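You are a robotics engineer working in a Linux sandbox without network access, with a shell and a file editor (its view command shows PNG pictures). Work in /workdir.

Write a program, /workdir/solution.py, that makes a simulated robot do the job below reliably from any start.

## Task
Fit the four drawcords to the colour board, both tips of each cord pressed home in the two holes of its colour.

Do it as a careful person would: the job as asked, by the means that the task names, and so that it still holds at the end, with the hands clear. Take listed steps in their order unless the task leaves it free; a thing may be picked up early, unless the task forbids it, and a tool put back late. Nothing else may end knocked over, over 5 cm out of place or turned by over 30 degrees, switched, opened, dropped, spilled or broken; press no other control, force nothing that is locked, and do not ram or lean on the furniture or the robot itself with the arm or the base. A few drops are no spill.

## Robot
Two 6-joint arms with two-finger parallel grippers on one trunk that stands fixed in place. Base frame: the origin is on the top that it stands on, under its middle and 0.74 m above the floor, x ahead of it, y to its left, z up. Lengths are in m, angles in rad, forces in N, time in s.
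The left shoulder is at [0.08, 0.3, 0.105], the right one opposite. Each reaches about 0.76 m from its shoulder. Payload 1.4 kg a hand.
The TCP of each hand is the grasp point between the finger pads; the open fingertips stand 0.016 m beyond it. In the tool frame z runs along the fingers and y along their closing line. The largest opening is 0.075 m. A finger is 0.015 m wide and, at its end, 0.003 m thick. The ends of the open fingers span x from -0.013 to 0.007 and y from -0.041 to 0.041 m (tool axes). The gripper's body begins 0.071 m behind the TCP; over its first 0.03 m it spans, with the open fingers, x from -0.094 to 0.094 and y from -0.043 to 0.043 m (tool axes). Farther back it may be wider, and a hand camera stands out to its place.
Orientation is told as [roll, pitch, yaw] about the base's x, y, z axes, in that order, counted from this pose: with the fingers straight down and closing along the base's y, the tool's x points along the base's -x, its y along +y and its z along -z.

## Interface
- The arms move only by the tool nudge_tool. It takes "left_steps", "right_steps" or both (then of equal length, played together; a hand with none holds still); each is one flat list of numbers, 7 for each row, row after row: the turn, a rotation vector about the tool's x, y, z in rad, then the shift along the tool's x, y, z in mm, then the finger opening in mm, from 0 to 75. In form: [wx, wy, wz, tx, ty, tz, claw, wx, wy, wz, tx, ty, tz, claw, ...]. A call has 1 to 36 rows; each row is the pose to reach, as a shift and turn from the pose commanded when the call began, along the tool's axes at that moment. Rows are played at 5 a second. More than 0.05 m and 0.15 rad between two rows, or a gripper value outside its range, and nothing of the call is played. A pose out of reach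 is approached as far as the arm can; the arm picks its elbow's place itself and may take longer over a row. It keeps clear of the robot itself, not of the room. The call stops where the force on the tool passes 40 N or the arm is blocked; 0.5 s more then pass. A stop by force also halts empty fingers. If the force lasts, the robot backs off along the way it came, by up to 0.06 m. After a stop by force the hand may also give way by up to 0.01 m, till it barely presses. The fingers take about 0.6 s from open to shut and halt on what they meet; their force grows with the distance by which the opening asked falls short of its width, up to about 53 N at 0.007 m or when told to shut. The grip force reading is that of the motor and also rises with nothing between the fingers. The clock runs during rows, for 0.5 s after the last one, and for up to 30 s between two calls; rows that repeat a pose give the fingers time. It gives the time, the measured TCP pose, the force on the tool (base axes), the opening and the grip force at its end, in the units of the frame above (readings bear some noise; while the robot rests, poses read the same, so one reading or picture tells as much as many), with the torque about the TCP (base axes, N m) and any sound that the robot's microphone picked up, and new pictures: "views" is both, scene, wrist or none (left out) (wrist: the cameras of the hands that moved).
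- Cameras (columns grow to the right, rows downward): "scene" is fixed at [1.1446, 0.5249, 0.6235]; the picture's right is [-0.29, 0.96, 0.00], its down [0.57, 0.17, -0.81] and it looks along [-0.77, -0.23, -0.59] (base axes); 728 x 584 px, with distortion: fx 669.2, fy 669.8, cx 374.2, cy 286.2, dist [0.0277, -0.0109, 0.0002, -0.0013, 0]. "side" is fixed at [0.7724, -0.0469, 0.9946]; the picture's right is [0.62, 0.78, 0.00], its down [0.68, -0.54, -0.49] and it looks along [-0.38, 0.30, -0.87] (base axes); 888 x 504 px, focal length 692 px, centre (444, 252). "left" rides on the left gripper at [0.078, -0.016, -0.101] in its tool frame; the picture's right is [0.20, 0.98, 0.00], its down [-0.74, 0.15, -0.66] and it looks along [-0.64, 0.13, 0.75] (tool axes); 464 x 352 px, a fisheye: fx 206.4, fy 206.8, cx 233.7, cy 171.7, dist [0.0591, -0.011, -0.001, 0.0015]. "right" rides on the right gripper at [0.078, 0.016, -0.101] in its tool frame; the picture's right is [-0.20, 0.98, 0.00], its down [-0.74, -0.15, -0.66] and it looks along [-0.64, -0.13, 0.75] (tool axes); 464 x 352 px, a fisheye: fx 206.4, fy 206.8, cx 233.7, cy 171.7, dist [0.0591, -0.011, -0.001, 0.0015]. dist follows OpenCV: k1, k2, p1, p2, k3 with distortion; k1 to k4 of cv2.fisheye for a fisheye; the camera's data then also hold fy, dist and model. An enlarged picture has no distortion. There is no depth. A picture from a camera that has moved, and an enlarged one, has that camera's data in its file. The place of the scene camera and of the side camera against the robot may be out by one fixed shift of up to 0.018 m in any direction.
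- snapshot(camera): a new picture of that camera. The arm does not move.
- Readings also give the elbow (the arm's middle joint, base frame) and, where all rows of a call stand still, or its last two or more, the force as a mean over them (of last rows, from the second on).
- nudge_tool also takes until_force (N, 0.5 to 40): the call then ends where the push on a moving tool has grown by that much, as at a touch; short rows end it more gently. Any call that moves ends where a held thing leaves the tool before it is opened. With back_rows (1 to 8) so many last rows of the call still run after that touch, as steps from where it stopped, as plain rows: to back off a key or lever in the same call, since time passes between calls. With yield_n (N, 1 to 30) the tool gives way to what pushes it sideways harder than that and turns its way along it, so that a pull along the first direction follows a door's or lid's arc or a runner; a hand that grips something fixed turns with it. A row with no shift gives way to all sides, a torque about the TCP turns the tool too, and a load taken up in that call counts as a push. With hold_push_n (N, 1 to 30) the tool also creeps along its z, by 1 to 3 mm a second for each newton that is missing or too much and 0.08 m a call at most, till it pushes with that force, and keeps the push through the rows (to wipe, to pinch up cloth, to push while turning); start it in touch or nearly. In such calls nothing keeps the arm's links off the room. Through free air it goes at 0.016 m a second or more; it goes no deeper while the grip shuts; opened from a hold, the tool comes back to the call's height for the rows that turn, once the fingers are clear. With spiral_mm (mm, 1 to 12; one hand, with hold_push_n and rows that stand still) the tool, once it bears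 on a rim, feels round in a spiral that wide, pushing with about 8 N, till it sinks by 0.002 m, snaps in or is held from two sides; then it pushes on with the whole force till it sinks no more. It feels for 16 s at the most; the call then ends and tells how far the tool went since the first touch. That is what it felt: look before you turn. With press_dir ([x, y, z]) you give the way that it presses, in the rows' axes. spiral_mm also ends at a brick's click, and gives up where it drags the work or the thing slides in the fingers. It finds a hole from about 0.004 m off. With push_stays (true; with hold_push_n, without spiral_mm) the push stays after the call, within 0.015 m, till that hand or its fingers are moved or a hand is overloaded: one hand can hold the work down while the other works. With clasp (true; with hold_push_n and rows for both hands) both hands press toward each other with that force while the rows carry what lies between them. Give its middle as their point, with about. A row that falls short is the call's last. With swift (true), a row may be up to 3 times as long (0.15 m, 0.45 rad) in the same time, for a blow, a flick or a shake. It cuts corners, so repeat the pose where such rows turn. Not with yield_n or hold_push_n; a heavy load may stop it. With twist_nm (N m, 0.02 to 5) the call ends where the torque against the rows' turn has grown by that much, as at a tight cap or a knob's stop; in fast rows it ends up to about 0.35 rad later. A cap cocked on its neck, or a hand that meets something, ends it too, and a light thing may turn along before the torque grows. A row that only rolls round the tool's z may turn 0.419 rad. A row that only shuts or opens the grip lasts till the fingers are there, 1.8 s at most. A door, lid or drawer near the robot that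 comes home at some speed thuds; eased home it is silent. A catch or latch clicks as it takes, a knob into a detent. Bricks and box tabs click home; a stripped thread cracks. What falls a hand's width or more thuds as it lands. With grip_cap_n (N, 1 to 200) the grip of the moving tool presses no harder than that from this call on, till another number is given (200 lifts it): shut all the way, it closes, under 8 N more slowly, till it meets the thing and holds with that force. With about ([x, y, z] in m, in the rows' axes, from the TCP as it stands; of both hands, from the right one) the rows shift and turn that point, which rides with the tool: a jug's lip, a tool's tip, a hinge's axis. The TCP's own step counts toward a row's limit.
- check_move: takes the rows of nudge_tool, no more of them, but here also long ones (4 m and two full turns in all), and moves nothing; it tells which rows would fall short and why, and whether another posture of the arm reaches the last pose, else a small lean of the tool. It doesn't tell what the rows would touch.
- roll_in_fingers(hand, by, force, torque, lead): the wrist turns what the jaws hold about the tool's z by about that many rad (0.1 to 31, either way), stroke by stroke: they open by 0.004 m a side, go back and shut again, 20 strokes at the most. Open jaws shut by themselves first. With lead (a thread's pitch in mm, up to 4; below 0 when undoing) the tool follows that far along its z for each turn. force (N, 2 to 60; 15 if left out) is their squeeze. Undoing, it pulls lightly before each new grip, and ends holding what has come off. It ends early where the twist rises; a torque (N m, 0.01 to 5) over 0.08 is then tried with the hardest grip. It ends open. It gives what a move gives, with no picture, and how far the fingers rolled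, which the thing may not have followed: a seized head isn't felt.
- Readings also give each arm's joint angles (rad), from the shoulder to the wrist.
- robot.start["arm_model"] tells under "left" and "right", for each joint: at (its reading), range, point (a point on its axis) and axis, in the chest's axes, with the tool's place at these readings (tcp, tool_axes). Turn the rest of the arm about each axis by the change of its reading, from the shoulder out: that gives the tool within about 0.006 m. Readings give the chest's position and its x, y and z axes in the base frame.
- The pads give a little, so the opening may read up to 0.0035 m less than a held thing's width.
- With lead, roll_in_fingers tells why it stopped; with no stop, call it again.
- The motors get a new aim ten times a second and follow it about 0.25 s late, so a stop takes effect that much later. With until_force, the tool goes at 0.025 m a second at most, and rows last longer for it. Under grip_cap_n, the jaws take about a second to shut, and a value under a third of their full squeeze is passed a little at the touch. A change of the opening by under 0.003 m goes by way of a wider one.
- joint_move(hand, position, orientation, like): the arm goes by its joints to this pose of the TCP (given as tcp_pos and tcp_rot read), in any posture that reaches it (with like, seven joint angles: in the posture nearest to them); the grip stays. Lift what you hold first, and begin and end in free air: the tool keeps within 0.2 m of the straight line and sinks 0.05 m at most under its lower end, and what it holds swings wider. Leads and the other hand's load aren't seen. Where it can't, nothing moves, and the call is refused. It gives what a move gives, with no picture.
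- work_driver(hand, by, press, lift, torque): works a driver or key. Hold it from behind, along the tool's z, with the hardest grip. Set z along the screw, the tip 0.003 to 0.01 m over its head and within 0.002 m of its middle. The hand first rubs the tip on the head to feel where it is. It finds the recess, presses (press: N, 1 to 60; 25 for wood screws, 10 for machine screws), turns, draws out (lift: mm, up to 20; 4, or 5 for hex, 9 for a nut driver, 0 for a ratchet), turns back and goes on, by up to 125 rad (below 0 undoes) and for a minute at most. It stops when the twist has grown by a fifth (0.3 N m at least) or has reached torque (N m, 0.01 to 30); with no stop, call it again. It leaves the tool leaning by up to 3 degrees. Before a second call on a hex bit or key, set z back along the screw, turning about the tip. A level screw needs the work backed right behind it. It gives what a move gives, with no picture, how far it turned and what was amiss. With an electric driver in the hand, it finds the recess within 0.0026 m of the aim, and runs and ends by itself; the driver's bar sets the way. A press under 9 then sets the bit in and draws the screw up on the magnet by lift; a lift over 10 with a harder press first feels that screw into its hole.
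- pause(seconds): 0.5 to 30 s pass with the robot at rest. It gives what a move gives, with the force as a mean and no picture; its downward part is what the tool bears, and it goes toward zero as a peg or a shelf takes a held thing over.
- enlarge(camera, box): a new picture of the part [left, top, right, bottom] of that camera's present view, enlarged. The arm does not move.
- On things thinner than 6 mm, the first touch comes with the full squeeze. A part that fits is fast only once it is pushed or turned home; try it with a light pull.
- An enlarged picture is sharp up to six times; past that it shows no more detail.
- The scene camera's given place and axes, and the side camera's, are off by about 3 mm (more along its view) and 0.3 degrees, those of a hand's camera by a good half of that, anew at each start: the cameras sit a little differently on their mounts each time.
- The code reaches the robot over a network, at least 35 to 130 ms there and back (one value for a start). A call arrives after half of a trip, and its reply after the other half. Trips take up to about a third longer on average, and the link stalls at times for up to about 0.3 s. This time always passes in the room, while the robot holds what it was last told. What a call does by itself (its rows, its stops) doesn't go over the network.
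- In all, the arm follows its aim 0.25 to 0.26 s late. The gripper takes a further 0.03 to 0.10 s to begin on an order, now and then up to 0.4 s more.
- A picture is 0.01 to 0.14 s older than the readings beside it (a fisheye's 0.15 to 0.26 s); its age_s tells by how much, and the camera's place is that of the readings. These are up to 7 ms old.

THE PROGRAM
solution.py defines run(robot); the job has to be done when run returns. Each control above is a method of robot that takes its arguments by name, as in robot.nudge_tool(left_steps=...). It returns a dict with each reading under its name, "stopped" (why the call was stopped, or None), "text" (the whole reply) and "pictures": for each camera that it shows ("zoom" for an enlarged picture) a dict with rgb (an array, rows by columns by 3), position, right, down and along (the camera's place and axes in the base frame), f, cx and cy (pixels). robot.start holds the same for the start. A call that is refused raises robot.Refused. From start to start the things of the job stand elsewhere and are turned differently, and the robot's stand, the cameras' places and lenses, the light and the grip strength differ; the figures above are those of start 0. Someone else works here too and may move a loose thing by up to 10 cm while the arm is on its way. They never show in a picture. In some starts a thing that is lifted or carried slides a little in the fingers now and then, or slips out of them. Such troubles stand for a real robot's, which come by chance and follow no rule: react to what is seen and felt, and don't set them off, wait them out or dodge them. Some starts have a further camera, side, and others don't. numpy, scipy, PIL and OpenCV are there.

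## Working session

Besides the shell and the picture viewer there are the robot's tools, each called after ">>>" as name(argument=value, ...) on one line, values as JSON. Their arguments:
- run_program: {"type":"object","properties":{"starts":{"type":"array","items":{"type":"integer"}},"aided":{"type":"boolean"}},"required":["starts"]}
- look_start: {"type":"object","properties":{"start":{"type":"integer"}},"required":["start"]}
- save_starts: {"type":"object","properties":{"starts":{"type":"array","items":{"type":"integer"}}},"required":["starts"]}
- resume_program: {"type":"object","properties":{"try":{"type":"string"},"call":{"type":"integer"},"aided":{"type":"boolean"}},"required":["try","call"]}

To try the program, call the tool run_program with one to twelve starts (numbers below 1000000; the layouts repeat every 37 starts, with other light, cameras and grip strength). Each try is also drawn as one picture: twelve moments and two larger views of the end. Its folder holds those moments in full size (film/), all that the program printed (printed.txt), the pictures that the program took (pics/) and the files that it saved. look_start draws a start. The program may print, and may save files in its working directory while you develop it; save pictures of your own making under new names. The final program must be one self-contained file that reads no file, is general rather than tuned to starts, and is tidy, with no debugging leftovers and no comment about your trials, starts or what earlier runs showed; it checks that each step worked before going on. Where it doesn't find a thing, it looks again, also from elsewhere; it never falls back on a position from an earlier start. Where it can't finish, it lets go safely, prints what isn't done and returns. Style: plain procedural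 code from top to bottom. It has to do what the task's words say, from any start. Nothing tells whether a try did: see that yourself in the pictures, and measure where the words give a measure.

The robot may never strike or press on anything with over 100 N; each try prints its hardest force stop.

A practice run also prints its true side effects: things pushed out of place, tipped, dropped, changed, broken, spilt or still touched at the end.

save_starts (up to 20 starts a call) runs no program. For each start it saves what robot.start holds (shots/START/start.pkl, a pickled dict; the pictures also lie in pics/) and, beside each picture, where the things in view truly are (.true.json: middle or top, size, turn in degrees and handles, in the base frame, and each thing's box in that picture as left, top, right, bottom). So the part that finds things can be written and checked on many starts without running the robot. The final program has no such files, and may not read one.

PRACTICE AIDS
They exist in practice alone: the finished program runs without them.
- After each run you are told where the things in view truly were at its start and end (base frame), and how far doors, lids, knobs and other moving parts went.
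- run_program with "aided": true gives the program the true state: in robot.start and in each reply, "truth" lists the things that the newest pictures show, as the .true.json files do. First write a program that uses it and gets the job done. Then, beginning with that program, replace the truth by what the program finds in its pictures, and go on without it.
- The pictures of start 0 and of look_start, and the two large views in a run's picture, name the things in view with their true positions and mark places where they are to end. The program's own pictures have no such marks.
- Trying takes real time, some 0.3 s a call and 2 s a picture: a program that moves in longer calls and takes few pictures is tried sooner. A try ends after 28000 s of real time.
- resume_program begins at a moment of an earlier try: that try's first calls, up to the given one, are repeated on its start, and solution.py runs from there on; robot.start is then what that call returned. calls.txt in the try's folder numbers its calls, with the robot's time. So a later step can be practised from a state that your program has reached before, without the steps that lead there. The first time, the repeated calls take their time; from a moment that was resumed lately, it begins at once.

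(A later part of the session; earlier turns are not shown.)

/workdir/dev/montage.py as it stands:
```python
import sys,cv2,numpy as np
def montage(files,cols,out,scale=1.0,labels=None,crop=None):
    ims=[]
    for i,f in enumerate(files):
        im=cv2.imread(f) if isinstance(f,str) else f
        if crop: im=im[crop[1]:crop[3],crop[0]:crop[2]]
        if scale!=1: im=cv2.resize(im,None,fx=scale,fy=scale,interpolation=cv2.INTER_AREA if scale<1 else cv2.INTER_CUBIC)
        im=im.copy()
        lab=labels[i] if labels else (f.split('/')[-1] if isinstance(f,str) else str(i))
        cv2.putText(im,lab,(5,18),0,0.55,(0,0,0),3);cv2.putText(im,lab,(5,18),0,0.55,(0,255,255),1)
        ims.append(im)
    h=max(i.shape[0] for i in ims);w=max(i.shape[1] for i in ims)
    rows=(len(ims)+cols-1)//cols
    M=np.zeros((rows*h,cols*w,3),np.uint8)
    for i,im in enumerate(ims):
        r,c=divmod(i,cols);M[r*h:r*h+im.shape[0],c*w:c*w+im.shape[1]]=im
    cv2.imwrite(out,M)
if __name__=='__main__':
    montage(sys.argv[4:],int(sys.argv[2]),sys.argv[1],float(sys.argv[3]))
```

>>> run_program(starts=[0], aided=true)

```text
start 0: the program ran to its end; ended at 63 s after 51 calls; force stops 0; side effects: none; picture: runs/010_start0/film.png
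truly, at the start (base frame, m): green drawcord middle [0.575, 0.359, 0.003]; green cord tip middle [0.593, 0.276, 0.006], turned 60.0 degrees; green cord tip middle [0.614, 0.313, 0.006], turned 60.0 degrees; red drawcord middle [0.31, 0.123, 0.003]; red cord tip middle [0.349, 0.049, 0.006], turned 43.0 degrees; red cord tip middle [0.38, 0.077, 0.006], turned 43.0 degrees; blue drawcord middle [0.674, 0.5, 0.003]; blue cord tip middle [0.695, 0.419, 0.006], turned 29.0 degrees; blue cord tip middle [0.732, 0.44, 0.006], turned 29.0 degrees; orange drawcord middle [0.426, 0.201, 0.003]; orange cord tip middle [0.49, 0.183, 0.006], turned 60.0 degrees; orange cord tip middle [0.511, 0.219, 0.006], turned 60.0 degrees; mailer right front ear middle [0.107, -0.21, 0.002], turned to -0.0 degrees (shut 90.0, open 0.0); label middle [0.168, 0.023, 0.075], turned 45.0 degrees; label feeder middle [0.141, 0.05, 0.038], turned 45.0 degrees; mailer right inner wall middle [0.098, -0.1, 0.002], turned to 0.0 degrees (shut 90.0, open 0.0)
truly, at the end (base frame, m): green drawcord middle [0.575, 0.359, 0.003]; green cord tip middle [0.593, 0.276, 0.006], turned 60.0 degrees; green cord tip middle [0.614, 0.313, 0.006], turned 60.0 degrees; red drawcord middle [0.402, 0.375, 0.112]; red cord tip middle [0.387, 0.355, 0.033], turned 10.0 degrees; red cord tip middle [0.413, 0.353, 0.037], turned 15.0 degrees; blue drawcord middle [0.674, 0.5, 0.003]; blue cord tip middle [0.695, 0.419, 0.006], turned 29.0 degrees; blue cord tip middle [0.732, 0.44, 0.006], turned 29.0 degrees; orange drawcord middle [0.426, 0.201, 0.003]; orange cord tip middle [0.49, 0.183, 0.006], turned 60.0 degrees; orange cord tip middle [0.511, 0.219, 0.006], turned 60.0 degrees; mailer right front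 ear middle [0.107, -0.21, 0.002], turned to -0.0 degrees (shut 90.0, open 0.0); mailer right inner wall middle [0.098, -0.1, 0.002], turned to 0.0 degrees (shut 90.0, open 0.0); mailer right wall top middle [0.076, -0.122, 0.002], turned to 0.0 degrees (shut 90.0, open 0.0); mailer front wall middle [0.025, -0.294, 0.002], turned to 0.0 degrees (shut 90.0, open 0.0)
truly, parts that move: mailer right front ear turns from 90 (shut) to 0 (open) degrees: -0 at the start, -0 to -0 on the way, -0 at the end; mailer right inner wall turns from 90 (shut) to 0 (open) degrees: 0 at the start, 0 to 0 on the way, 0 at the end; mailer right wall top turns from 90 (shut) to 0 (open) degrees: 0 at the start, 0 to 0 on the way, 0 at the end; mailer front wall turns from 90 (shut) to 0 (open) degrees: 0 at the start, 0 to 0 on the way, 0 at the end
-0.5  -0.5 -13.6 -75.7  -7.7  79.3  21.8  -2.6   1.4  -7.4  -0.2   1.1
  -1.3  -4.9  -2.2  -0.9  -4.9]
board [ 0  0 23  0 39 29 39 39] [-1.2  1.  -1.4  0.2  4.2  0.8]
cal 15.7 [ -0.6   7.8 -25.7 -72.2  -9.2  78.2  23.5  -3.1   2.2  -9.    0.4   0.7
  -1.9  -5.5  -0.8  -0.7  -5.6]
board [39 15 39 39 39  0 39 16] [-1.1 -0.1 -0.4 -3.5 -0.4 -1.6]
cal 17.1 [ -0.6   6.3 -23.9 -72.9  -9.4  77.6  23.5  -2.9   2.   -9.3   0.2   0.9
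  -1.5  -5.6  -0.1  -0.8  -5.8]
board [38  0 38  0 39  0 39 25] [-0.1 -0.7 -0.2 -5.1  6.3 -3.6]
cal 23.4 [ -0.5   6.4 -24.  -72.5  -9.6  79.   23.5  -2.7   1.5  -7.3   0.1   1.1
  -1.   -4.7  -0.9  -0.9  -5. ]
[{'name': 'red cord tip', 'centre': [0.349, 0.049, 0.006], 'size': [0.012, 0.012, 0.032], 'yaw': 43.0, 'tilt': 90, 'foot_top_z': [0.0, 0.012]}, {'name': 'red cord tip', 'centre': [0.38, 0.077, 0.006], 'size': [0.012, 0.012, 0.032], 'yaw': 43.0, 'tilt': 90, 'foot_top_z': [0.0, 0.012]}]
settle 4 [-2.3 -0.2 -2.6]
down 33.2 hand [-0.1026 -0.2806  0.0168] F [-0.8, 0.1, 2.4] open 0.0262 0.1 []
grip 34.8 hand [-0.1034 -0.282   0.0168] F [-0.1, 0.1, 3.5] open 0.0107 53.1 []
pin [-0.01104839  0.          0.02992279] angle 40.02128769942116
over 41.2 hand [-0.0486  0.0046  0.1007] F [-4.4, 1.3, -0.5] open 0.0107 52.7 []
settle 4 [-1.1  1.5 -0.2]
board [ 0 34  0 19 39 34 39 26] [-0.  -0.6  0.8 -2.  -3.8  0.1]
0.001 48.2 hand [-0.0494  0.0065  0.0569] F [1.2, -0.1, 2.6] open 0.0107 53.1 []
[-1.8  2.1  4.7]
-0.003 49.5 hand [-0.0492  0.0061  0.0554] F [2.9, -1.4, 4.1] open 0.0107 52.7 []
[-1.6  1.7  3.1]
-0.008 51.0 hand [-0.0483  0.0024  0.0535] F [4.2, -2.8, 6.0] open 0.0107 52.6 []
[-0.7 -2.   1.2]
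-0.013 52.7 hand [-0.0487  0.0032  0.0532] F [-0.1, -3.1, 7.2] open 0.0107 53.2 []
[-1.1 -1.2  1. ]
-0.018 54.8 hand [-0.0484  0.0034  0.052 ] F [1.7, -4.1, 9.6] open 0.0107 53.1 []
[-0.8 -1.  -0.3]
[{'name': 'red cord tip', 'centre': [0.387, 0.355, 0.033], 'size': [0.012, 0.012, 0.032], 'yaw': 10.0, 'tilt': 0, 'foot_top_z': [0.016, 0.049]}, {'name': 'red cord tip', 'centre': [0.413, 0.353, 0.037], 'size': [0.012, 0.012, 0.032], 'yaw': 15.0, 'tilt': 23, 'foot_top_z': [0.019, 0.055]}]
open 57.3 hand [-0.0487  0.0031  0.0528] F [-1.9, 0.0, -0.7] open 0.0216 0.0 []
[{'name': 'red cord tip', 'centre': [0.387, 0.355, 0.033], 'size': [0.012, 0.012, 0.032], 'yaw': 10.0, 'tilt': 0, 'foot_top_z': [0.017, 0.049]}, {'name': 'red cord tip', 'centre': [0.413, 0.353, 0.037], 'size': [0.012, 0.012, 0.032], 'yaw': 15.0, 'tilt': 23, 'foot_top_z': [0.019, 0.055]}]
```

```bash
cd /workdir; R=$(ls -d runs/* | tail -1); echo $R; python3 dev/montage.py viz/m1.png 4 0.55 $R/pics/0*_zoom.png
```

```text
runs/010_start0
```

View /workdir/viz/m1.png

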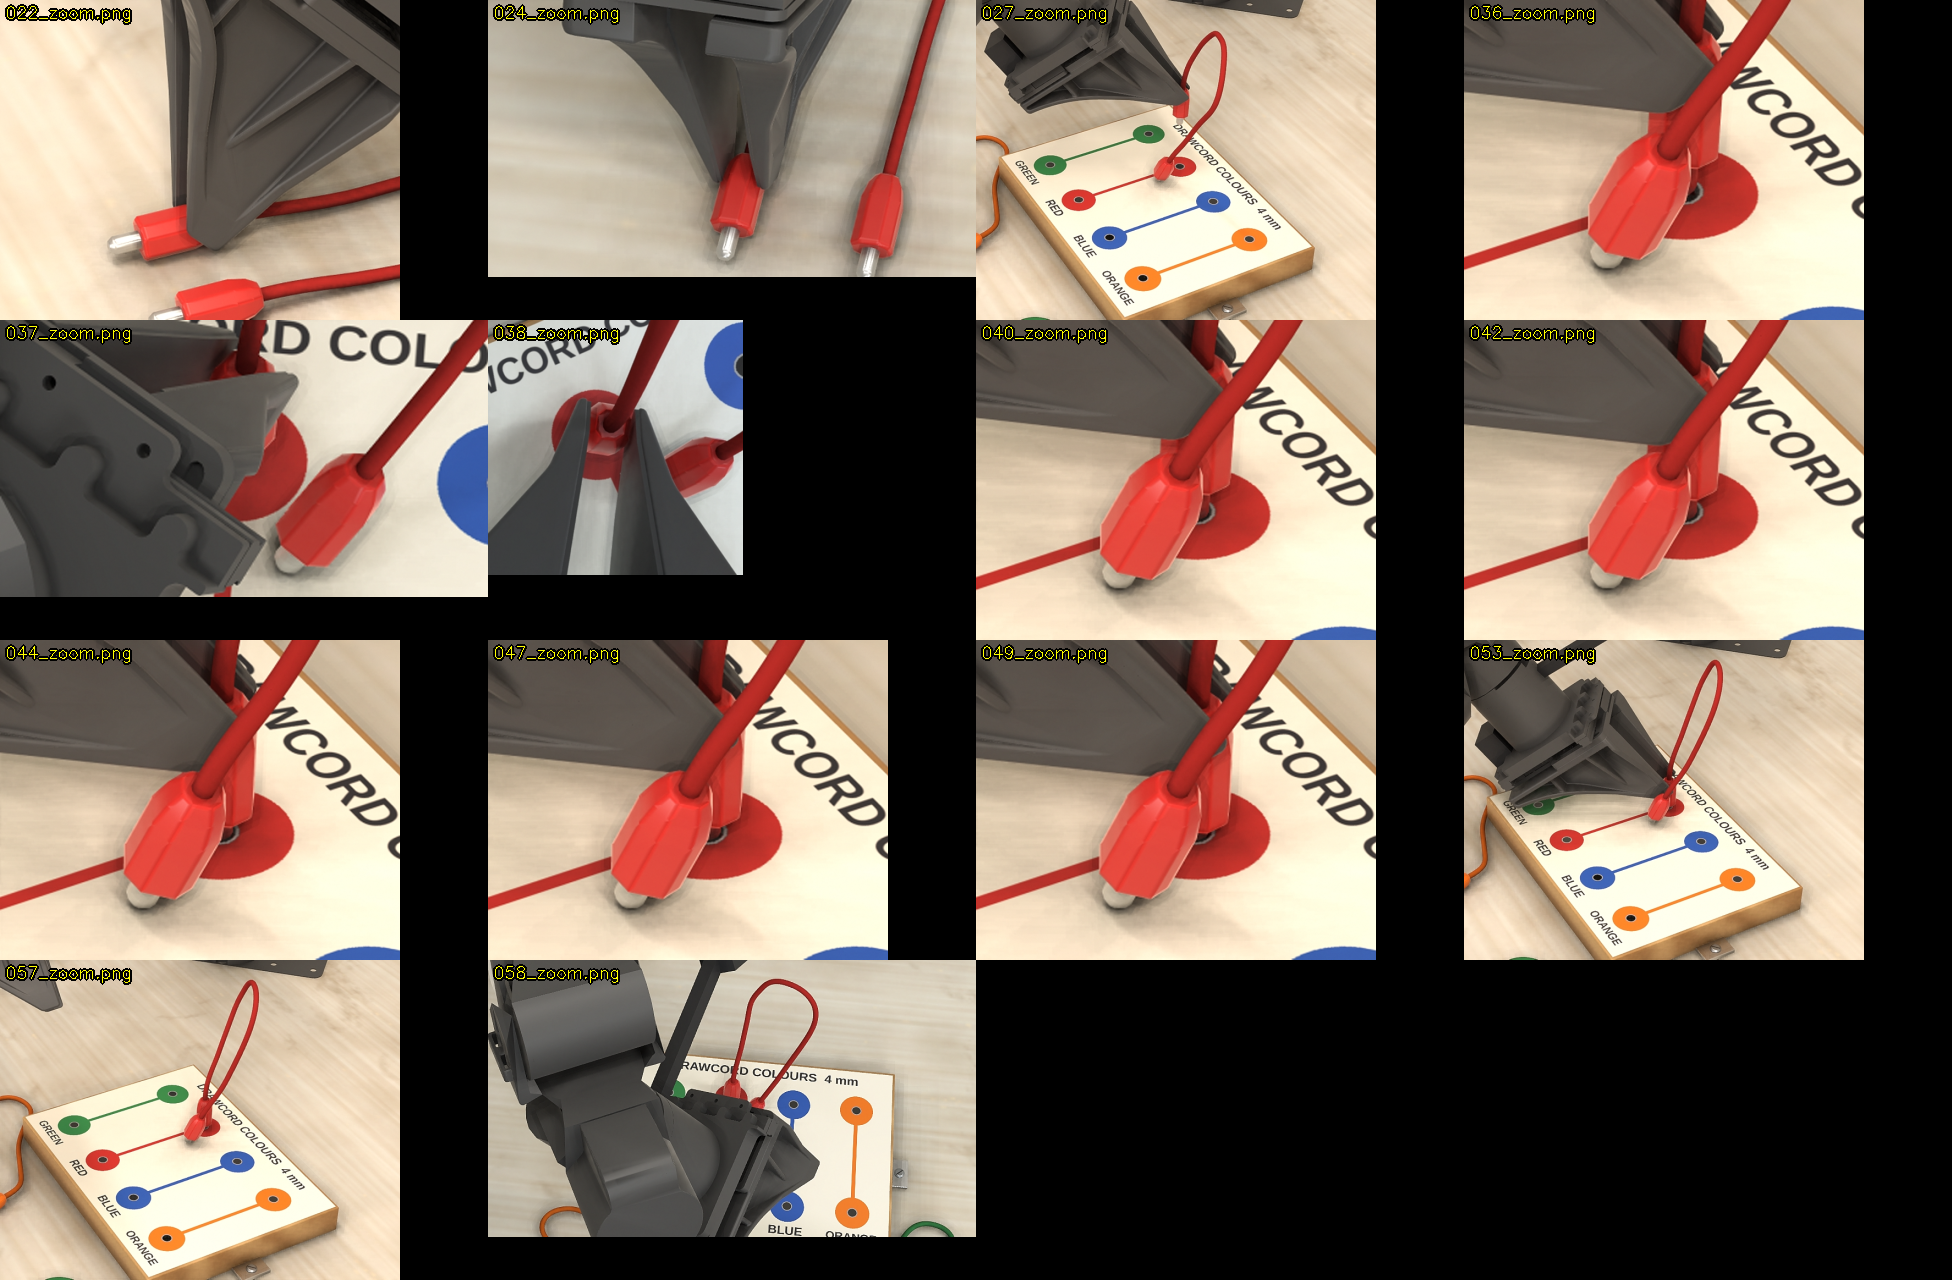

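```bash
cd /workdir; ls; ls dev runs; cat dev/base.py dev/vis0.py
```

```text
dev
pics
runs
shots
solution.py
start0
viz
dev:
a1.py
a2.py
a3.py
base.py
e1.py
e2.py
e3.py
e4.py
montage.py
mot0.py
reach.py
shots
tools.py
vis0.py

runs:
003_start0
004_start1
005_start0
006_start0
007_start0
008_start0
009_start0
010_start0
import numpy as np, cv2, pickle
from scipy.spatial.transform import Rotation as Rot
R0=np.diag([-1.,1,-1])
def tcp(r,h='left'):
    return np.array(r[h+'_tcp_pos']), Rot.from_euler('xyz',r[h+'_tcp_rot']).as_matrix()@R0
def rpy(R): return Rot.from_matrix(R@R0.T).as_euler('xyz')
def rv(v): return Rot.from_rotvec(v).as_matrix()
def project(c,P):
    P=np.atleast_2d(P)-c['position']
    X=np.stack([P@c['right'],P@c['down'],P@c['along']],1)
    fy=c.get('fy',c['f'])
    if c.get('model')=='fisheye':
        r=np.hypot(X[:,0],X[:,1]);t=np.arctan2(r,X[:,2]);k=c['dist']
        d=t*(1+k[0]*t**2+k[1]*t**4+k[2]*t**6+k[3]*t**8)/np.maximum(r,1e-12)
        x,y=X[:,0]*d,X[:,1]*d
    else:
        x,y=X[:,0]/X[:,2],X[:,1]/X[:,2]
        if 'dist' in c:
            k1,k2,p1,p2,k3=c['dist'];r2=x*x+y*y;g=1+k1*r2+k2*r2**2+k3*r2**3
            x,y=x*g+2*p1*x*y+p2*(r2+2*x*x),y*g+p1*(r2+2*y*y)+2*p2*x*y
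    return np.stack([c['cx']+c['f']*x,c['cy']+fy*y],1)
class Arm:
    def __init__(s,st,h='left'):
        m=st['arm_model'][h];k=[0,1,3,4,5,6]
        s.at=np.array(m['at'])[k];s.rng=np.array(m['range'])[k]
        c=np.array(st['chest position'])
        s.pt=np.array(m['point'])[k]+c;s.ax=np.array(m['axis'])[k];s.ax/=np.linalg.norm(s.ax,axis=1)[:,None]
        s.p=np.array(m['tcp'])+c;s.R=Rot.from_matrix(np.array(m['tool_axes']).T).as_matrix()
    def fk(s,q,jac=False):
        R=np.eye(3);t=np.zeros(3);A=[];P=[]
        for i in range(6):
            A.append(R@s.ax[i]);P.append(R@s.pt[i]+t)
            Q=cv2.Rodrigues(s.ax[i]*(q[i]-s.at[i]))[0]
            t=t+R@(s.pt[i]-Q@s.pt[i]);R=R@Q
        p=R@s.p+t
        if not jac: return p,R@s.R
        A=np.array(A);P=np.array(P)
        return p,R@s.R,np.vstack([np.cross(A,p-P).T,A.T]),P
    def ik(s,p,R,q0=None,margin=0.0):
        q=np.array(s.at if q0 is None else q0,float)
        for _ in range(60):
            pp,RR,J,_P=s.fk(q,True)
            e=np.r_[p-pp,0.2*cv2.Rodrigues(R@RR.T)[0].ravel()];J[3:]*=0.2
            if np.linalg.norm(e)<2e-4: break
            dq=J.T@np.linalg.solve(J@J.T+1e-4*np.eye(6),e)
            dq*=min(1,0.4/np.abs(dq).max())
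            q=np.clip(q+dq,s.rng[:,0]+margin,s.rng[:,1]-margin)
        return q,np.linalg.norm(e)
def frame(az,lean,sgn=1):
    p=np.array([np.cos(az),np.sin(az),0]);up=np.array([0,0,1.])
    z=p*np.sin(lean)-up*np.cos(lean);x=-sgn*(p*np.cos(lean)+up*np.sin(lean))
    return np.stack([x,np.cross(z,x),z],1)
def logR(R): return Rot.from_matrix(R).as_rotvec()
def joints(r,h='left'): return np.array(r[h+'_joint angles'])[[0,1,3,4,5,6]]
def solve(A,p,R):
    for q0 in [A.at,[0,.8,1.5,0,1.57,0],[0,.8,1.5,1,.7,1.5],[0,.8,1.5,1,2.4,-1.5],[0,.8,1.5,1,.7,-1.5],[0,.8,1.5,1,2.4,1.5]]:
        q,e=A.ik(p,R,q0)
        if e<1e-3: return q
from scipy.optimize import least_squares
from scipy.ndimage import map_coordinates
COLOURS=['green','red','blue','orange']
HOLES=np.array([[x,y,0] for x in(-.075,-.025,.025,.075) for y in(-.045,.045)])
RING=0.013
def camR(c): return Rot.from_matrix(np.stack([c['right'],c['down'],c['along']],1)).as_matrix()
def placed(c,p,R): return dict(c,position=p,right=R[:,0],down=R[:,1],along=R[:,2])
def rays(c,u):
    u=np.atleast_2d(u).astype(float);x=(u[:,0]-c['cx'])/c['f'];y=(u[:,1]-c['cy'])/c.get('fy',c['f'])
    if c.get('model')=='fisheye':
        d=np.hypot(x,y)+1e-12;t=d.copy();k=c['dist']
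        for _ in range(12): t=d/(1+k[0]*t**2+k[1]*t**4+k[2]*t**6+k[3]*t**8)
        X=np.stack([x/d*np.sin(t),y/d*np.sin(t),np.cos(t)],1)
    else:
        if 'dist' in c: x,y=cv2.undistortPoints(np.stack([x,y],1)[:,None],np.eye(3),np.array(c['dist'],float))[:,0].T
        X=np.stack([x,y,np.ones_like(x)],1);X/=np.linalg.norm(X,axis=1)[:,None]
    return X@np.stack([c['right'],c['down'],c['along']])
def classify(rgb):
    im=rgb.astype(np.float32);mx=im.max(2);mn=im.min(2)
    pale=(mx>90)&(mx<250)&(mx-mn<0.35*mx)
    w=np.median(im[pale],0) if pale.sum()>200 else np.ones(3)
    im=im*(w.mean()/w*[1.04,1,.93]).astype(np.float32)
    h,s,v=cv2.split(cv2.cvtColor(im/255,cv2.COLOR_RGB2HSV))
    lab=np.zeros(h.shape,np.uint8)
    lab[(h>85)&(h<170)&(s>.25)&(v>.08)]=1
    lab[((h>335)|(h<11))&(s>.45)&(v>.12)]=2
    lab[(h>195)&(h<255)&(s>.3)&(v>.1)]=3
    lab[(h>=11)&(h<42)&(s>.58)&(v>.2)]=4
    return lab,s,v
def sample(im,u): return map_coordinates(im,[u[...,1],u[...,0]],order=1,mode='constant')
def ring_edges(c,lab,s,v,reach):
    a=np.arange(40)*np.pi/20;d=np.stack([np.cos(a),np.sin(a),0*a],1)
    t=RING+np.linspace(-reach,reach,25)
    P=HOLES[:,None,None]+d[None,:,None]*t[None,None,:,None]
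    u=project(c,P.reshape(-1,3)).reshape(8,40,25,2)
    L=map_coordinates(lab,[u[...,1],u[...,0]],order=0);W=sample(c['rgb'].min(2).astype(np.float32),u);Sa=sample(s,u)
    E=[];K=[]
    for k in range(8):
        for j in range(40):
            ins=np.nonzero(L[k,j]==k//2+1)[0]
            if len(ins)<3 or ins[-1]>20: continue
            w=W[k,j];lo=np.median(w[ins]);hi=w[ins[-1]:].max();i=ins[0]+np.argmax(w[ins[0]:]>(lo+hi)/2)
            if hi<1.6*lo or hi<70 or Sa[k,j,-1]>.3 or w[-1]<.8*hi or i<1 or w[i]<=w[i-1]: continue
            f=((lo+hi)/2-w[i-1])/(w[i]-w[i-1]);E.append(u[k,j,i-1]*(1-f)+u[k,j,i]*f);K.append(k)
    return np.array(E).reshape(-1,2),np.array(K,int)
def fit_board(c,sp=.01,sr=.06):
    """c in board frame; returns corrected"""
    lab,s,v=classify(c['rgb']);p0,Q0=c['position'],camR(c)
    g=np.arange(-70,71)*.002;X,Y=np.meshgrid(g,g)
    u=project(c,np.stack([X,Y,0*X],-1).reshape(-1,3)).reshape(141,141,2)
    L=map_coordinates(lab,[u[...,1],u[...,0]],order=0)
    rr=np.hypot(*np.mgrid[-10:11,-10:11]);T=(rr<6)/(rr<6).sum()-((rr>7.5)&(rr<10))/((rr>7.5)&(rr<10)).sum()
    C=[];K=[]
    for k in range(8):
        M=cv2.filter2D((L==k//2+1).astype(np.float32),-1,T.astype(np.float32))
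        M[np.hypot(X-HOLES[k,0],Y-HOLES[k,1])>.035]=0
        i=np.unravel_index(M.argmax(),M.shape)
        if M[i]>.5: C.append(u[i]);K.append(k)
    x=np.zeros(7)
    def hit(x,D):
        D=D@rv(x[3:6]).T;p=p0+x[:3];t=-p[2]/D[:,2];return p+D*t[:,None],t
    prior=lambda x:np.r_[x[:3]/sp,x[3:6]/sr,x[6]/.5]
    if len(C)>=2:
        D=rays(c,np.array(C))
        x=least_squares(lambda x:np.r_[((hit(x,D)[0]-HOLES[K])[:,:2]/.0015).ravel(),prior(x)],x,loss='soft_l1',x_scale=.01).x
    for reach in(.006,.004,.004):
        cc=placed(c,p0+x[:3],rv(x[3:6])@Q0);E,K=ring_edges(cc,lab,s,v,reach)
        if len(E)<20: return None
        D=rays(c,E)
        def res(x):
            H,t=hit(x,D);return np.r_[((np.linalg.norm(H-HOLES[K],axis=1)-RING)*c['f']/t-x[6])/.3,prior(x)]
        o=least_squares(res,x,loss='cauchy',x_scale=.01);x=o.x
    e=res(x)[:-7]*.3
    return dict(p=p0+x[:3],R=rv(x[3:6])@Q0,x=x,n=np.bincount(K[abs(e)<.7],minlength=8),mad=np.median(abs(e)),cov=np.linalg.inv(o.jac.T@o.jac),E=E,K=K,e=e)
```

```bash
cd /workdir; cat dev/mot0.py dev/e3.py dev/tools.py
```

```text
S={}
LAG=np.array([.0045,.012,.010,.012,.009,.010])
UP=np.array([0,0,1.])
d2r=np.radians
def setup(robot):
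    st=robot.start;A=Arm(st);c=st['pictures']['left'];p,R=tcp(st)
    S.update(robot=robot,A=A,r=st,q=joints(st),cmd=joints(st),grip=40,mount=((c['position']-p)@R,R.T@camR(c)),x=np.zeros(17),obs=[],side=0.,B0=np.array([.4375,.339,.022]))
def dq(x=None,side=None):
    x=S['x'] if x is None else x;d=x[:6].copy();d[0]+=x[16]*(S['side'] if side is None else side);return d
def hand(): return S['A'].fk(S['q']+dq())
def board(x=None):
    x=S['x'] if x is None else x
    return S['B0']+x[6:9],rv([0,0,np.pi/4+x[9]])
def campose(q,side,x):
    p,R=S['A'].fk(q+dq(x,side));return p+R@(S['mount'][0]+x[10:13]),R@rv(x[13:16])@S['mount'][1]
def take(r):
    S['r']=r;q=joints(r)
    S['q']=q;S['side']=float(np.tanh((S['cmd'][0]-q[0])/.003))
    if r['stopped']: print('stopped',r['stopped'])
    return r
def play(Q,**k):
    A=S['A']
    for i in range(0,len(Q),36):
        p0,R0_=A.fk(S['cmd']);rows=[]
        for q in Q[i:i+36]:
            p,R=A.fk(q);rows+=[*logR(R0_.T@R),*((p-p0)@R0_*1000),S['grip']]
        r=S['robot'].nudge_tool(left_steps=[float(x) for x in rows],**(k if i+36>=len(Q) else {}));S['cmd']=np.array(Q[i:i+36][-1]);take(r)
        if r['stopped']: S['cmd']=S['q'].copy();break
    return r
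def steps(Q,ds=.035,da=.13):
    A=S['A'];out=[];a=S['cmd']
    for b in Q:
        F=[A.fk(a+(b-a)*t) for t in np.linspace(0,1,9)]
        n=int(8*max(max(np.linalg.norm(f[0]-g[0])/ds,np.linalg.norm(logR(f[1].T@g[1]))/da) for f,g in zip(F,F[1:])))+1
        out+=[a+(b-a)*t for t in np.arange(1,n+1)/n];a=b
    return out
def motor(p,R,near=True):
    T=true_arm();q,e=T.ik(p,R,S['q'])
    if e>1e-3:
        q2=solve(T,p,R)
        if q2 is None: print('out of reach',e)
        else: q=q2
    return q
def true_arm():
    import copy
    T=copy.copy(S['A']);T.at=T.at-dq();return T
def lead(q,q0): return q+LAG*np.clip((q-q0)/.006,-1,1)
def go(p,R,**k):
    q=motor(p,R);return play(steps([lead(q,S['q'])]*3),**k)
def line(p,R,ds=.01,**k):
    p0,R0_=hand();w=logR(R@R0_.T);n=int(max(np.linalg.norm(p-p0)/ds,np.linalg.norm(w)/.1))+1;Q=[];prev=S['q']
    for t in np.arange(1,n+1)/n:
        q=true_arm().ik(p0+(p-p0)*t,rv(w*t)@R0_,prev)[0];Q.append(q+LAG*np.clip((q-prev)*n/.006,-1,1));prev=q
    return play(steps(Q,.045,.14),**k)
def settle(p,R,tol=.0007,n=5):
    for i in range(n):
        p0,R0_=hand()
        if np.linalg.norm(p0-p)<tol: break
        q=motor(p,R);e=q-S['q'];lag=S['cmd']-S['q']
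        new=np.where(e>0,np.maximum(lag,.8*LAG),np.minimum(lag,-.8*LAG))
        play([np.where(abs(e)>.001,q+new,S['cmd'])])
    print('settle',i,np.round((hand()[0]-p)*1000,1))
def see_board(c,sp=.004,sr=.02):
    b,BR=board();p,R=campose(S['q'],S['side'],S['x'])
    f=fit_board(placed(c,(p-b)@BR,BR.T@R),sp,sr)
    if f is None: print('no board');return
    print('board',f['n'],np.round(f['x'][:6]*1000,1))
    if (f['n']>10).sum()>=3:
        W=np.linalg.cholesky(np.linalg.inv(f['cov'][:6,:6]*.3+np.diag([.0004]*3+[.002]*3)**2)).T
        S['obs'].append((S['q'],S['side'],f['p'],f['R'],W))
    return f
def calibrate():
    sig=np.array([.01,.02,.02,.06,.06,.06,.03,.03,.03,.05,.002,.002,.002,.004,.004,.004,.004])
    def res(x):
        b,BR=board(x);e=[]
        for q,s,pm,Rm,W in S['obs']:
            p,R=campose(q,s,x);e.append(W@np.r_[(p-b)@BR-pm,logR(BR.T@R@Rm.T)])
        return np.r_[np.ravel(e),x/sig]
    o=least_squares(res,S['x'],x_scale=.01);S['x']=o.x;print('cal',round(o.cost,1),np.round(o.x*1000,1))
def calib_tour():
    for i,(P,az,lean,sg) in enumerate([((.44,.33,.13),0,8,1),((.36,.2,.15),-40,10,1),((.41,.33,.14),70,50,-1),((.5,.33,.14),70,35,-1),((.52,.38,.12),10,15,1),((.41,.35,.14),-70,50,-1),((.5,.29,.13),-45,15,1)]):
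        r=go(np.array(P),frame(d2r(az),d2r(lean),sg),views='wrist');see_board(r['pictures']['left'],*((.02,.1) if i<4 else (.005,.03)));calibrate()
def shot(P=None,w=.06,cams=('scene','side')):
    b,_=board();P=(hand()[0] if P is None else P)-b+S['B0']
    for cam in cams:
        c=S['robot'].start['pictures'].get(cam)
        if c is None: continue
        u=project(c,P+[0,0,.009])[0];h=c['f']*w/np.linalg.norm(P-c['position'])
        try:S.setdefault('shots',[]).append((S['robot'].enlarge(camera=cam,box=[int(u[0]-h),int(u[1]-h*.7),int(u[0]+h),int(u[1]+h*.7)])['pictures']['zoom'],hand(),board(),S['r']['left_opening'],cam))
        except Exception as e: print(e)
def truetips(col):
    r=S['robot'].snapshot(camera='scene');T=[t for t in r['truth'] if t['name']==col+' cord tip'];print(T);b,BR=board()
    return [(b+BR@rv([0,0,-np.pi/4])@(np.array(t['centre'])-S['B0']),d2r(t['yaw']-90)+S['x'][9]) for t in T]
def st(n): r=S['r'];print(n,r['time_s'],'hand',np.round(hand()[0]-board()[0]+[0,0,.022],4),'F',r['left_force'],'open',r['left_opening'],r['left_grasp_force'],[l for l in r['text'].split('\n') if not l.startswith(('left_','right_','chest','time','left joints'))])
def pick(c,az,lean,along=.022):
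    e=np.array([np.cos(az),np.sin(az),0]);R=frame(az,d2r(lean));S['grip']=26
    h=.016*np.cos(d2r(lean))+.007*np.sin(d2r(lean))
    G=c+e*(.007-along)+UP*(h-.006+.001)
    go(G+UP*.05,R);line(G+UP*.012,R);settle(G+UP*.012,R,.001)
    line(G,R,.005);st('down')
    S['grip']=0;play([S['cmd']]*4);st('grip');shot()
    p,Rh=hand();pin=(c+.016*e-p)@Rh;pin[1]=0;ax=e@Rh;print('pin',pin,'angle',np.degrees(np.arctan2(-ax[0],ax[2])))
    line(G+UP*.08,R);return pin
def run(robot):
    setup(robot);calib_tour()
    c,az=truetips('red')[0];pin=pick(c,az,50)
    b,BR=board();H=b+BR@HOLES[3];R=frame(d2r(100),d2r(39),-1);P=H-R@pin
    go(P+UP*.05,R,views='both');st('over');shot(H,.16,['scene'])
    line(P+UP*.006,R);settle(P+UP*.006,R);see_board(robot.snapshot(camera='left')['pictures']['left']);shot(H,.03);robot.enlarge(camera='left',box=[190,110,280,200])
    for z in(.001,-.003,-.008,-.013,-.018):
        line(P+UP*z,R,.003);st(z);print(np.round((hand()[0]-P)*1000,1));shot(H,.03,cams=['scene'])
    truetips('red');line(hand()[0],R)
    S['grip']=22;play([S['cmd']]*4,views='both');st('open');shot(H,.16,['scene'])
    line(hand()[0]-R[:,2]*.05,R);line(hand()[0]+UP*.1,R,views='both');truetips('red');shot(H,.16)
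import json,sys,os,glob
sys.path.insert(0,'/workdir/dev')
from base import *
from montage import montage
np.set_printoptions(precision=4,suppress=True,linewidth=180)
def cam(f):
    f=f.replace('.png','').replace('.json','')
    c=json.load(open(f+'.json'))
    for k in ['position','right','down','along','dist']:
        if k in c:c[k]=np.array(c[k])
    c['rgb']=cv2.imread(f+'.png')[:,:,::-1].copy()
    return c
def ray0(c,u):
    d=c['along']+c['right']*(u[0]-c['cx'])/c['f']+c['down']*(u[1]-c['cy'])/c['f'];return d/np.linalg.norm(d)
def tri(obs):
    A=np.zeros((3,3));b=np.zeros(3)
    for c,u in obs:
        d=ray0(c,u);M=np.eye(3)-np.outer(d,d);A+=M;b+=M@c['position']
    return np.linalg.solve(A,b)
exec(open('/workdir/dev/vis0.py').read())
```

```bash
cd /workdir; ls runs/010_start0 runs/010_start0/pics runs/010_start0/film; cat runs/010_start0/printed.txt | cut -c1-400; cat runs/010_start0/calls.txt | cut -c1-150 | tail -50
```

```text
runs/010_start0:
calls.txt
film
film.png
pics
printed.txt
solution.py

runs/010_start0/film:
00_0s.png
01_7s.png
02_24s.png
03_24s.png
04_30s.png
05_35s.png
06_47s.png
07_53s.png
08_55s.png
09_57s.png
10_62s.png
11_63s.png

runs/010_start0/pics:
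000_left.json
000_left.png
000_right.json
000_right.png
000_scene.json
000_scene.png
000_side.json
000_side.png
001_left.json
001_left.png
002_left.json
002_left.png
003_left.json
003_left.png
005_left.json
005_left.png
006_left.json
006_left.png
008_left.json
008_left.png
009_left.json
009_left.png
011_scene.json
011_scene.png
022_zoom.json
022_zoom.png
024_zoom.json
024_zoom.png
026_left.json
026_left.png
026_scene.json
026_scene.png
027_zoom.json
027_zoom.png
035_left.json
035_left.png
036_zoom.json
036_zoom.png
037_zoom.json
037_zoom.png
038_zoom.json
038_zoom.png
040_zoom.json
040_zoom.png
042_zoom.json
042_zoom.png
044_zoom.json
044_zoom.png
047_zoom.json
047_zoom.png
049_zoom.json
049_zoom.png
050_scene.json
050_scene.png
052_left.json
052_left.png
052_scene.json
052_scene.png
053_zoom.json
053_zoom.png
055_left.json
055_left.png
055_scene.json
055_scene.png
056_scene.json
056_scene.png
057_zoom.json
057_zoom.png
058_zoom.json
058_zoom.png
board [38  0 38 39 39 39 39 39] [ -9.7  -0.3  -4.4 -72.7 -56.6  82.8]
cal 1.8 [ -1.5 -10.1  -8.1 -72.1 -11.   50.4  19.7  -1.6   1.9 -33.3   0.1   0.
  -0.    0.   -0.4  -0.2   0.2]
board [39 39 39 39 40 40 29 39] [ 0.7  4.9  0.7 -0.5 -6.8  7.5]
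cal 4.6 [ -0.7  -5.3 -11.2 -78.3  -5.   75.3  20.6  -2.8   0.4 -11.1   1.1   0.2
  -0.2  -1.7   1.7  -0.5  -4. ]
board [13 15  0 36 39 39 39 39] [-1.8 -0.7 -2.3 -3.6  4.1 -2.2]
cal 5.8 [ -0.5  -6.2 -11.7 -74.5  -7.2  77.6  20.8  -2.6   2.8  -8.7  -0.2   0.8
  -1.6  -4.3  -0.3  -0.7  -4.5]
board [11 39 35 39 39 39 39 39] [ 0.2 -0.6 -1.4  0.4  4.6  0.8]
cal 9.6 [ -0.5  -0.5 -13.6 -75.7  -7.7  79.3  21.8  -2.6   1.4  -7.4  -0.2   1.1
  -1.3  -4.9  -2.2  -0.9  -4.9]
board [ 0  0 23  0 39 29 39 39] [-1.2  1.  -1.4  0.2  4.2  0.8]
cal 15.7 [ -0.6   7.8 -25.7 -72.2  -9.2  78.2  23.5  -3.1   2.2  -9.    0.4   0.7
  -1.9  -5.5  -0.8  -0.7  -5.6]
board [39 15 39 39 39  0 39 16] [-1.1 -0.1 -0.4 -3.5 -0.4 -1.6]
cal 17.1 [ -0.6   6.3 -23.9 -72.9  -9.4  77.6  23.5  -2.9   2.   -9.3   0.2   0.9
  -1.5  -5.6  -0.1  -0.8  -5.8]
board [38  0 38  0 39  0 39 25] [-0.1 -0.7 -0.2 -5.1  6.3 -3.6]
cal 23.4 [ -0.5   6.4 -24.  -72.5  -9.6  79.   23.5  -2.7   1.5  -7.3   0.1   1.1
  -1.   -4.7  -0.9  -0.9  -5. ]
[{'name': 'red cord tip', 'centre': [0.349, 0.049, 0.006], 'size': [0.012, 0.012, 0.032], 'yaw': 43.0, 'tilt': 90, 'foot_top_z': [0.0, 0.012]}, {'name': 'red cord tip', 'centre': [0.38, 0.077, 0.006], 'size': [0.012, 0.012, 0.032], 'yaw': 43.0, 'tilt': 90, 'foot_top_z': [0.0, 0.012]}]
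settle 4 [-2.3 -0.2 -2.6]
down 33.2 hand [-0.1026 -0.2806  0.0168] F [-0.8, 0.1, 2.4] open 0.0262 0.1 []
grip 34.8 hand [-0.1034 -0.282   0.0168] F [-0.1, 0.1, 3.5] open 0.0107 53.1 []
pin [-0.01104839  0.          0.02992279] angle 40.02128769942116
over 41.2 hand [-0.0486  0.0046  0.1007] F [-4.4, 1.3, -0.5] open 0.0107 52.7 []
settle 4 [-1.1  1.5 -0.2]
board [ 0 34  0 19 39 34 39 26] [-0.  -0.6  0.8 -2.  -3.8  0.1]
0.001 48.2 hand [-0.0494  0.0065  0.0569] F [1.2, -0.1, 2.6] open 0.0107 53.1 []
[-1.8  2.1  4.7]
-0.003 49.5 hand [-0.0492  0.0061  0.0554] F [2.9, -1.4, 4.1] open 0.0107 52.7 []
[-1.6  1.7  3.1]
-0.008 51.0 hand [-0.0483  0.0024  0.0535] F [4.2, -2.8, 6.0] open 0.0107 52.6 []
[-0.7 -2.   1.2]
-0.013 52.7 hand [-0.0487  0.0032  0.0532] F [-0.1, -3.1, 7.2] open 0.0107 53.2 []
[-1.1 -1.2  1. ]
-0.018 54.8 hand [-0.0484  0.0034  0.052 ] F [1.7, -4.1, 9.6] open 0.0107 53.1 []
[-0.8 -1.  -0.3]
[{'name': 'red cord tip', 'centre': [0.387, 0.355, 0.033], 'size': [0.012, 0.012, 0.032], 'yaw': 10.0, 'tilt': 0, 'foot_top_z': [0.016, 0.049]}, {'name': 'red cord tip', 'centre': [0.413, 0.353, 0.037], 'size': [0.012, 0.012, 0.032], 'yaw': 15.0, 'tilt': 23, 'foot_top_z': [0.019, 0.055]}]
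open 57.3 hand [-0.0487  0.0031  0.0528] F [-1.9, 0.0, -0.7] open 0.0216 0.0 []
[{'name': 'red cord tip', 'centre': [0.387, 0.355, 0.033], 'size': [0.012, 0.012, 0.032], 'yaw': 10.0, 'tilt': 0, 'foot_top_z': [0.017, 0.049]}, {'name': 'red cord tip', 'centre': [0.413, 0.353, 0.037], 'size': [0.012, 0.012, 0.032], 'yaw': 15.0, 'tilt': 23, 'foot_top_z': [0.019, 0.055]}]
2 3.7 s nudge_tool
3 7.4 s nudge_tool
4 9.1 s nudge_tool
5 13.8 s nudge_tool
6 18.3 s nudge_tool
7 23.9 s nudge_tool
8 24.1 s snapshot
9 26.9 s nudge_tool
10 28.3 s nudge_tool
11 29.1 s nudge_tool
12 29.9 s nudge_tool
13 30.7 s nudge_tool
14 31.4 s nudge_tool
15 32.2 s nudge_tool
16 33.2 s nudge_tool
17 34.8 s nudge_tool
18 34.9 s enlarge
19 35.0 s enlarge
20 37.2 s nudge_tool
21 41.2 s nudge_tool
22 41.3 s enlarge
23 42.9 s nudge_tool
24 43.7 s nudge_tool
25 44.5 s nudge_tool
26 45.2 s nudge_tool
27 46.0 s nudge_tool
28 46.8 s nudge_tool
29 46.9 s snapshot
30 47.0 s enlarge
31 47.1 s enlarge
32 47.2 s enlarge
33 48.2 s nudge_tool
34 48.3 s enlarge
35 49.5 s nudge_tool
36 49.6 s enlarge
37 51.0 s nudge_tool
38 51.1 s enlarge
39 52.7 s nudge_tool
40 52.8 s enlarge
41 54.8 s nudge_tool
42 54.8 s enlarge
43 54.9 s snapshot
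44 55.7 s nudge_tool
45 57.3 s nudge_tool
46 57.4 s enlarge
47 59.1 s nudge_tool
48 62.2 s nudge_tool
49 62.3 s snapshot
50 62.4 s enlarge
51 62.5 s enlarge
```

View /workdir/start0/pics/000_scene.png

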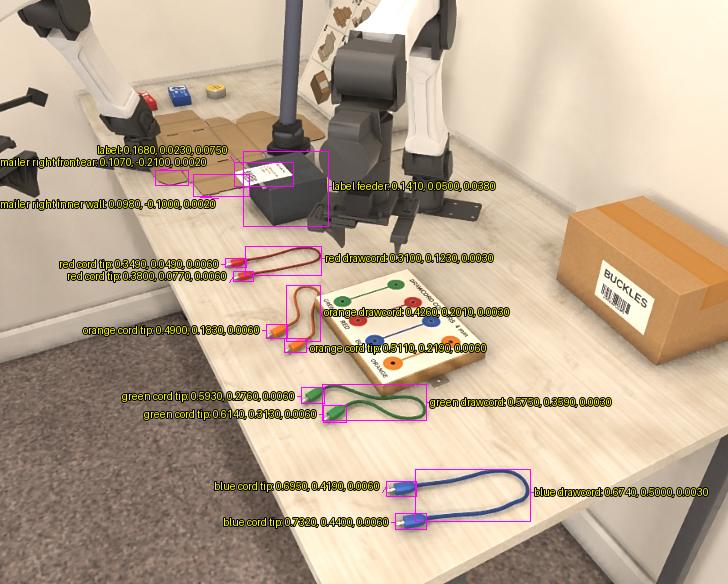

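```bash
cd /workdir; P=runs/010_start0/pics; python dev/montage.py viz/m1.png 3 0.7 $P/027_zoom.png $P/053_zoom.png $P/057_zoom.png $P/058_zoom.png $P/036_zoom.png $P/049_zoom.png $P/035_left.png $P/052_left.png $P/055_left.png
```

```text
(no output)
```

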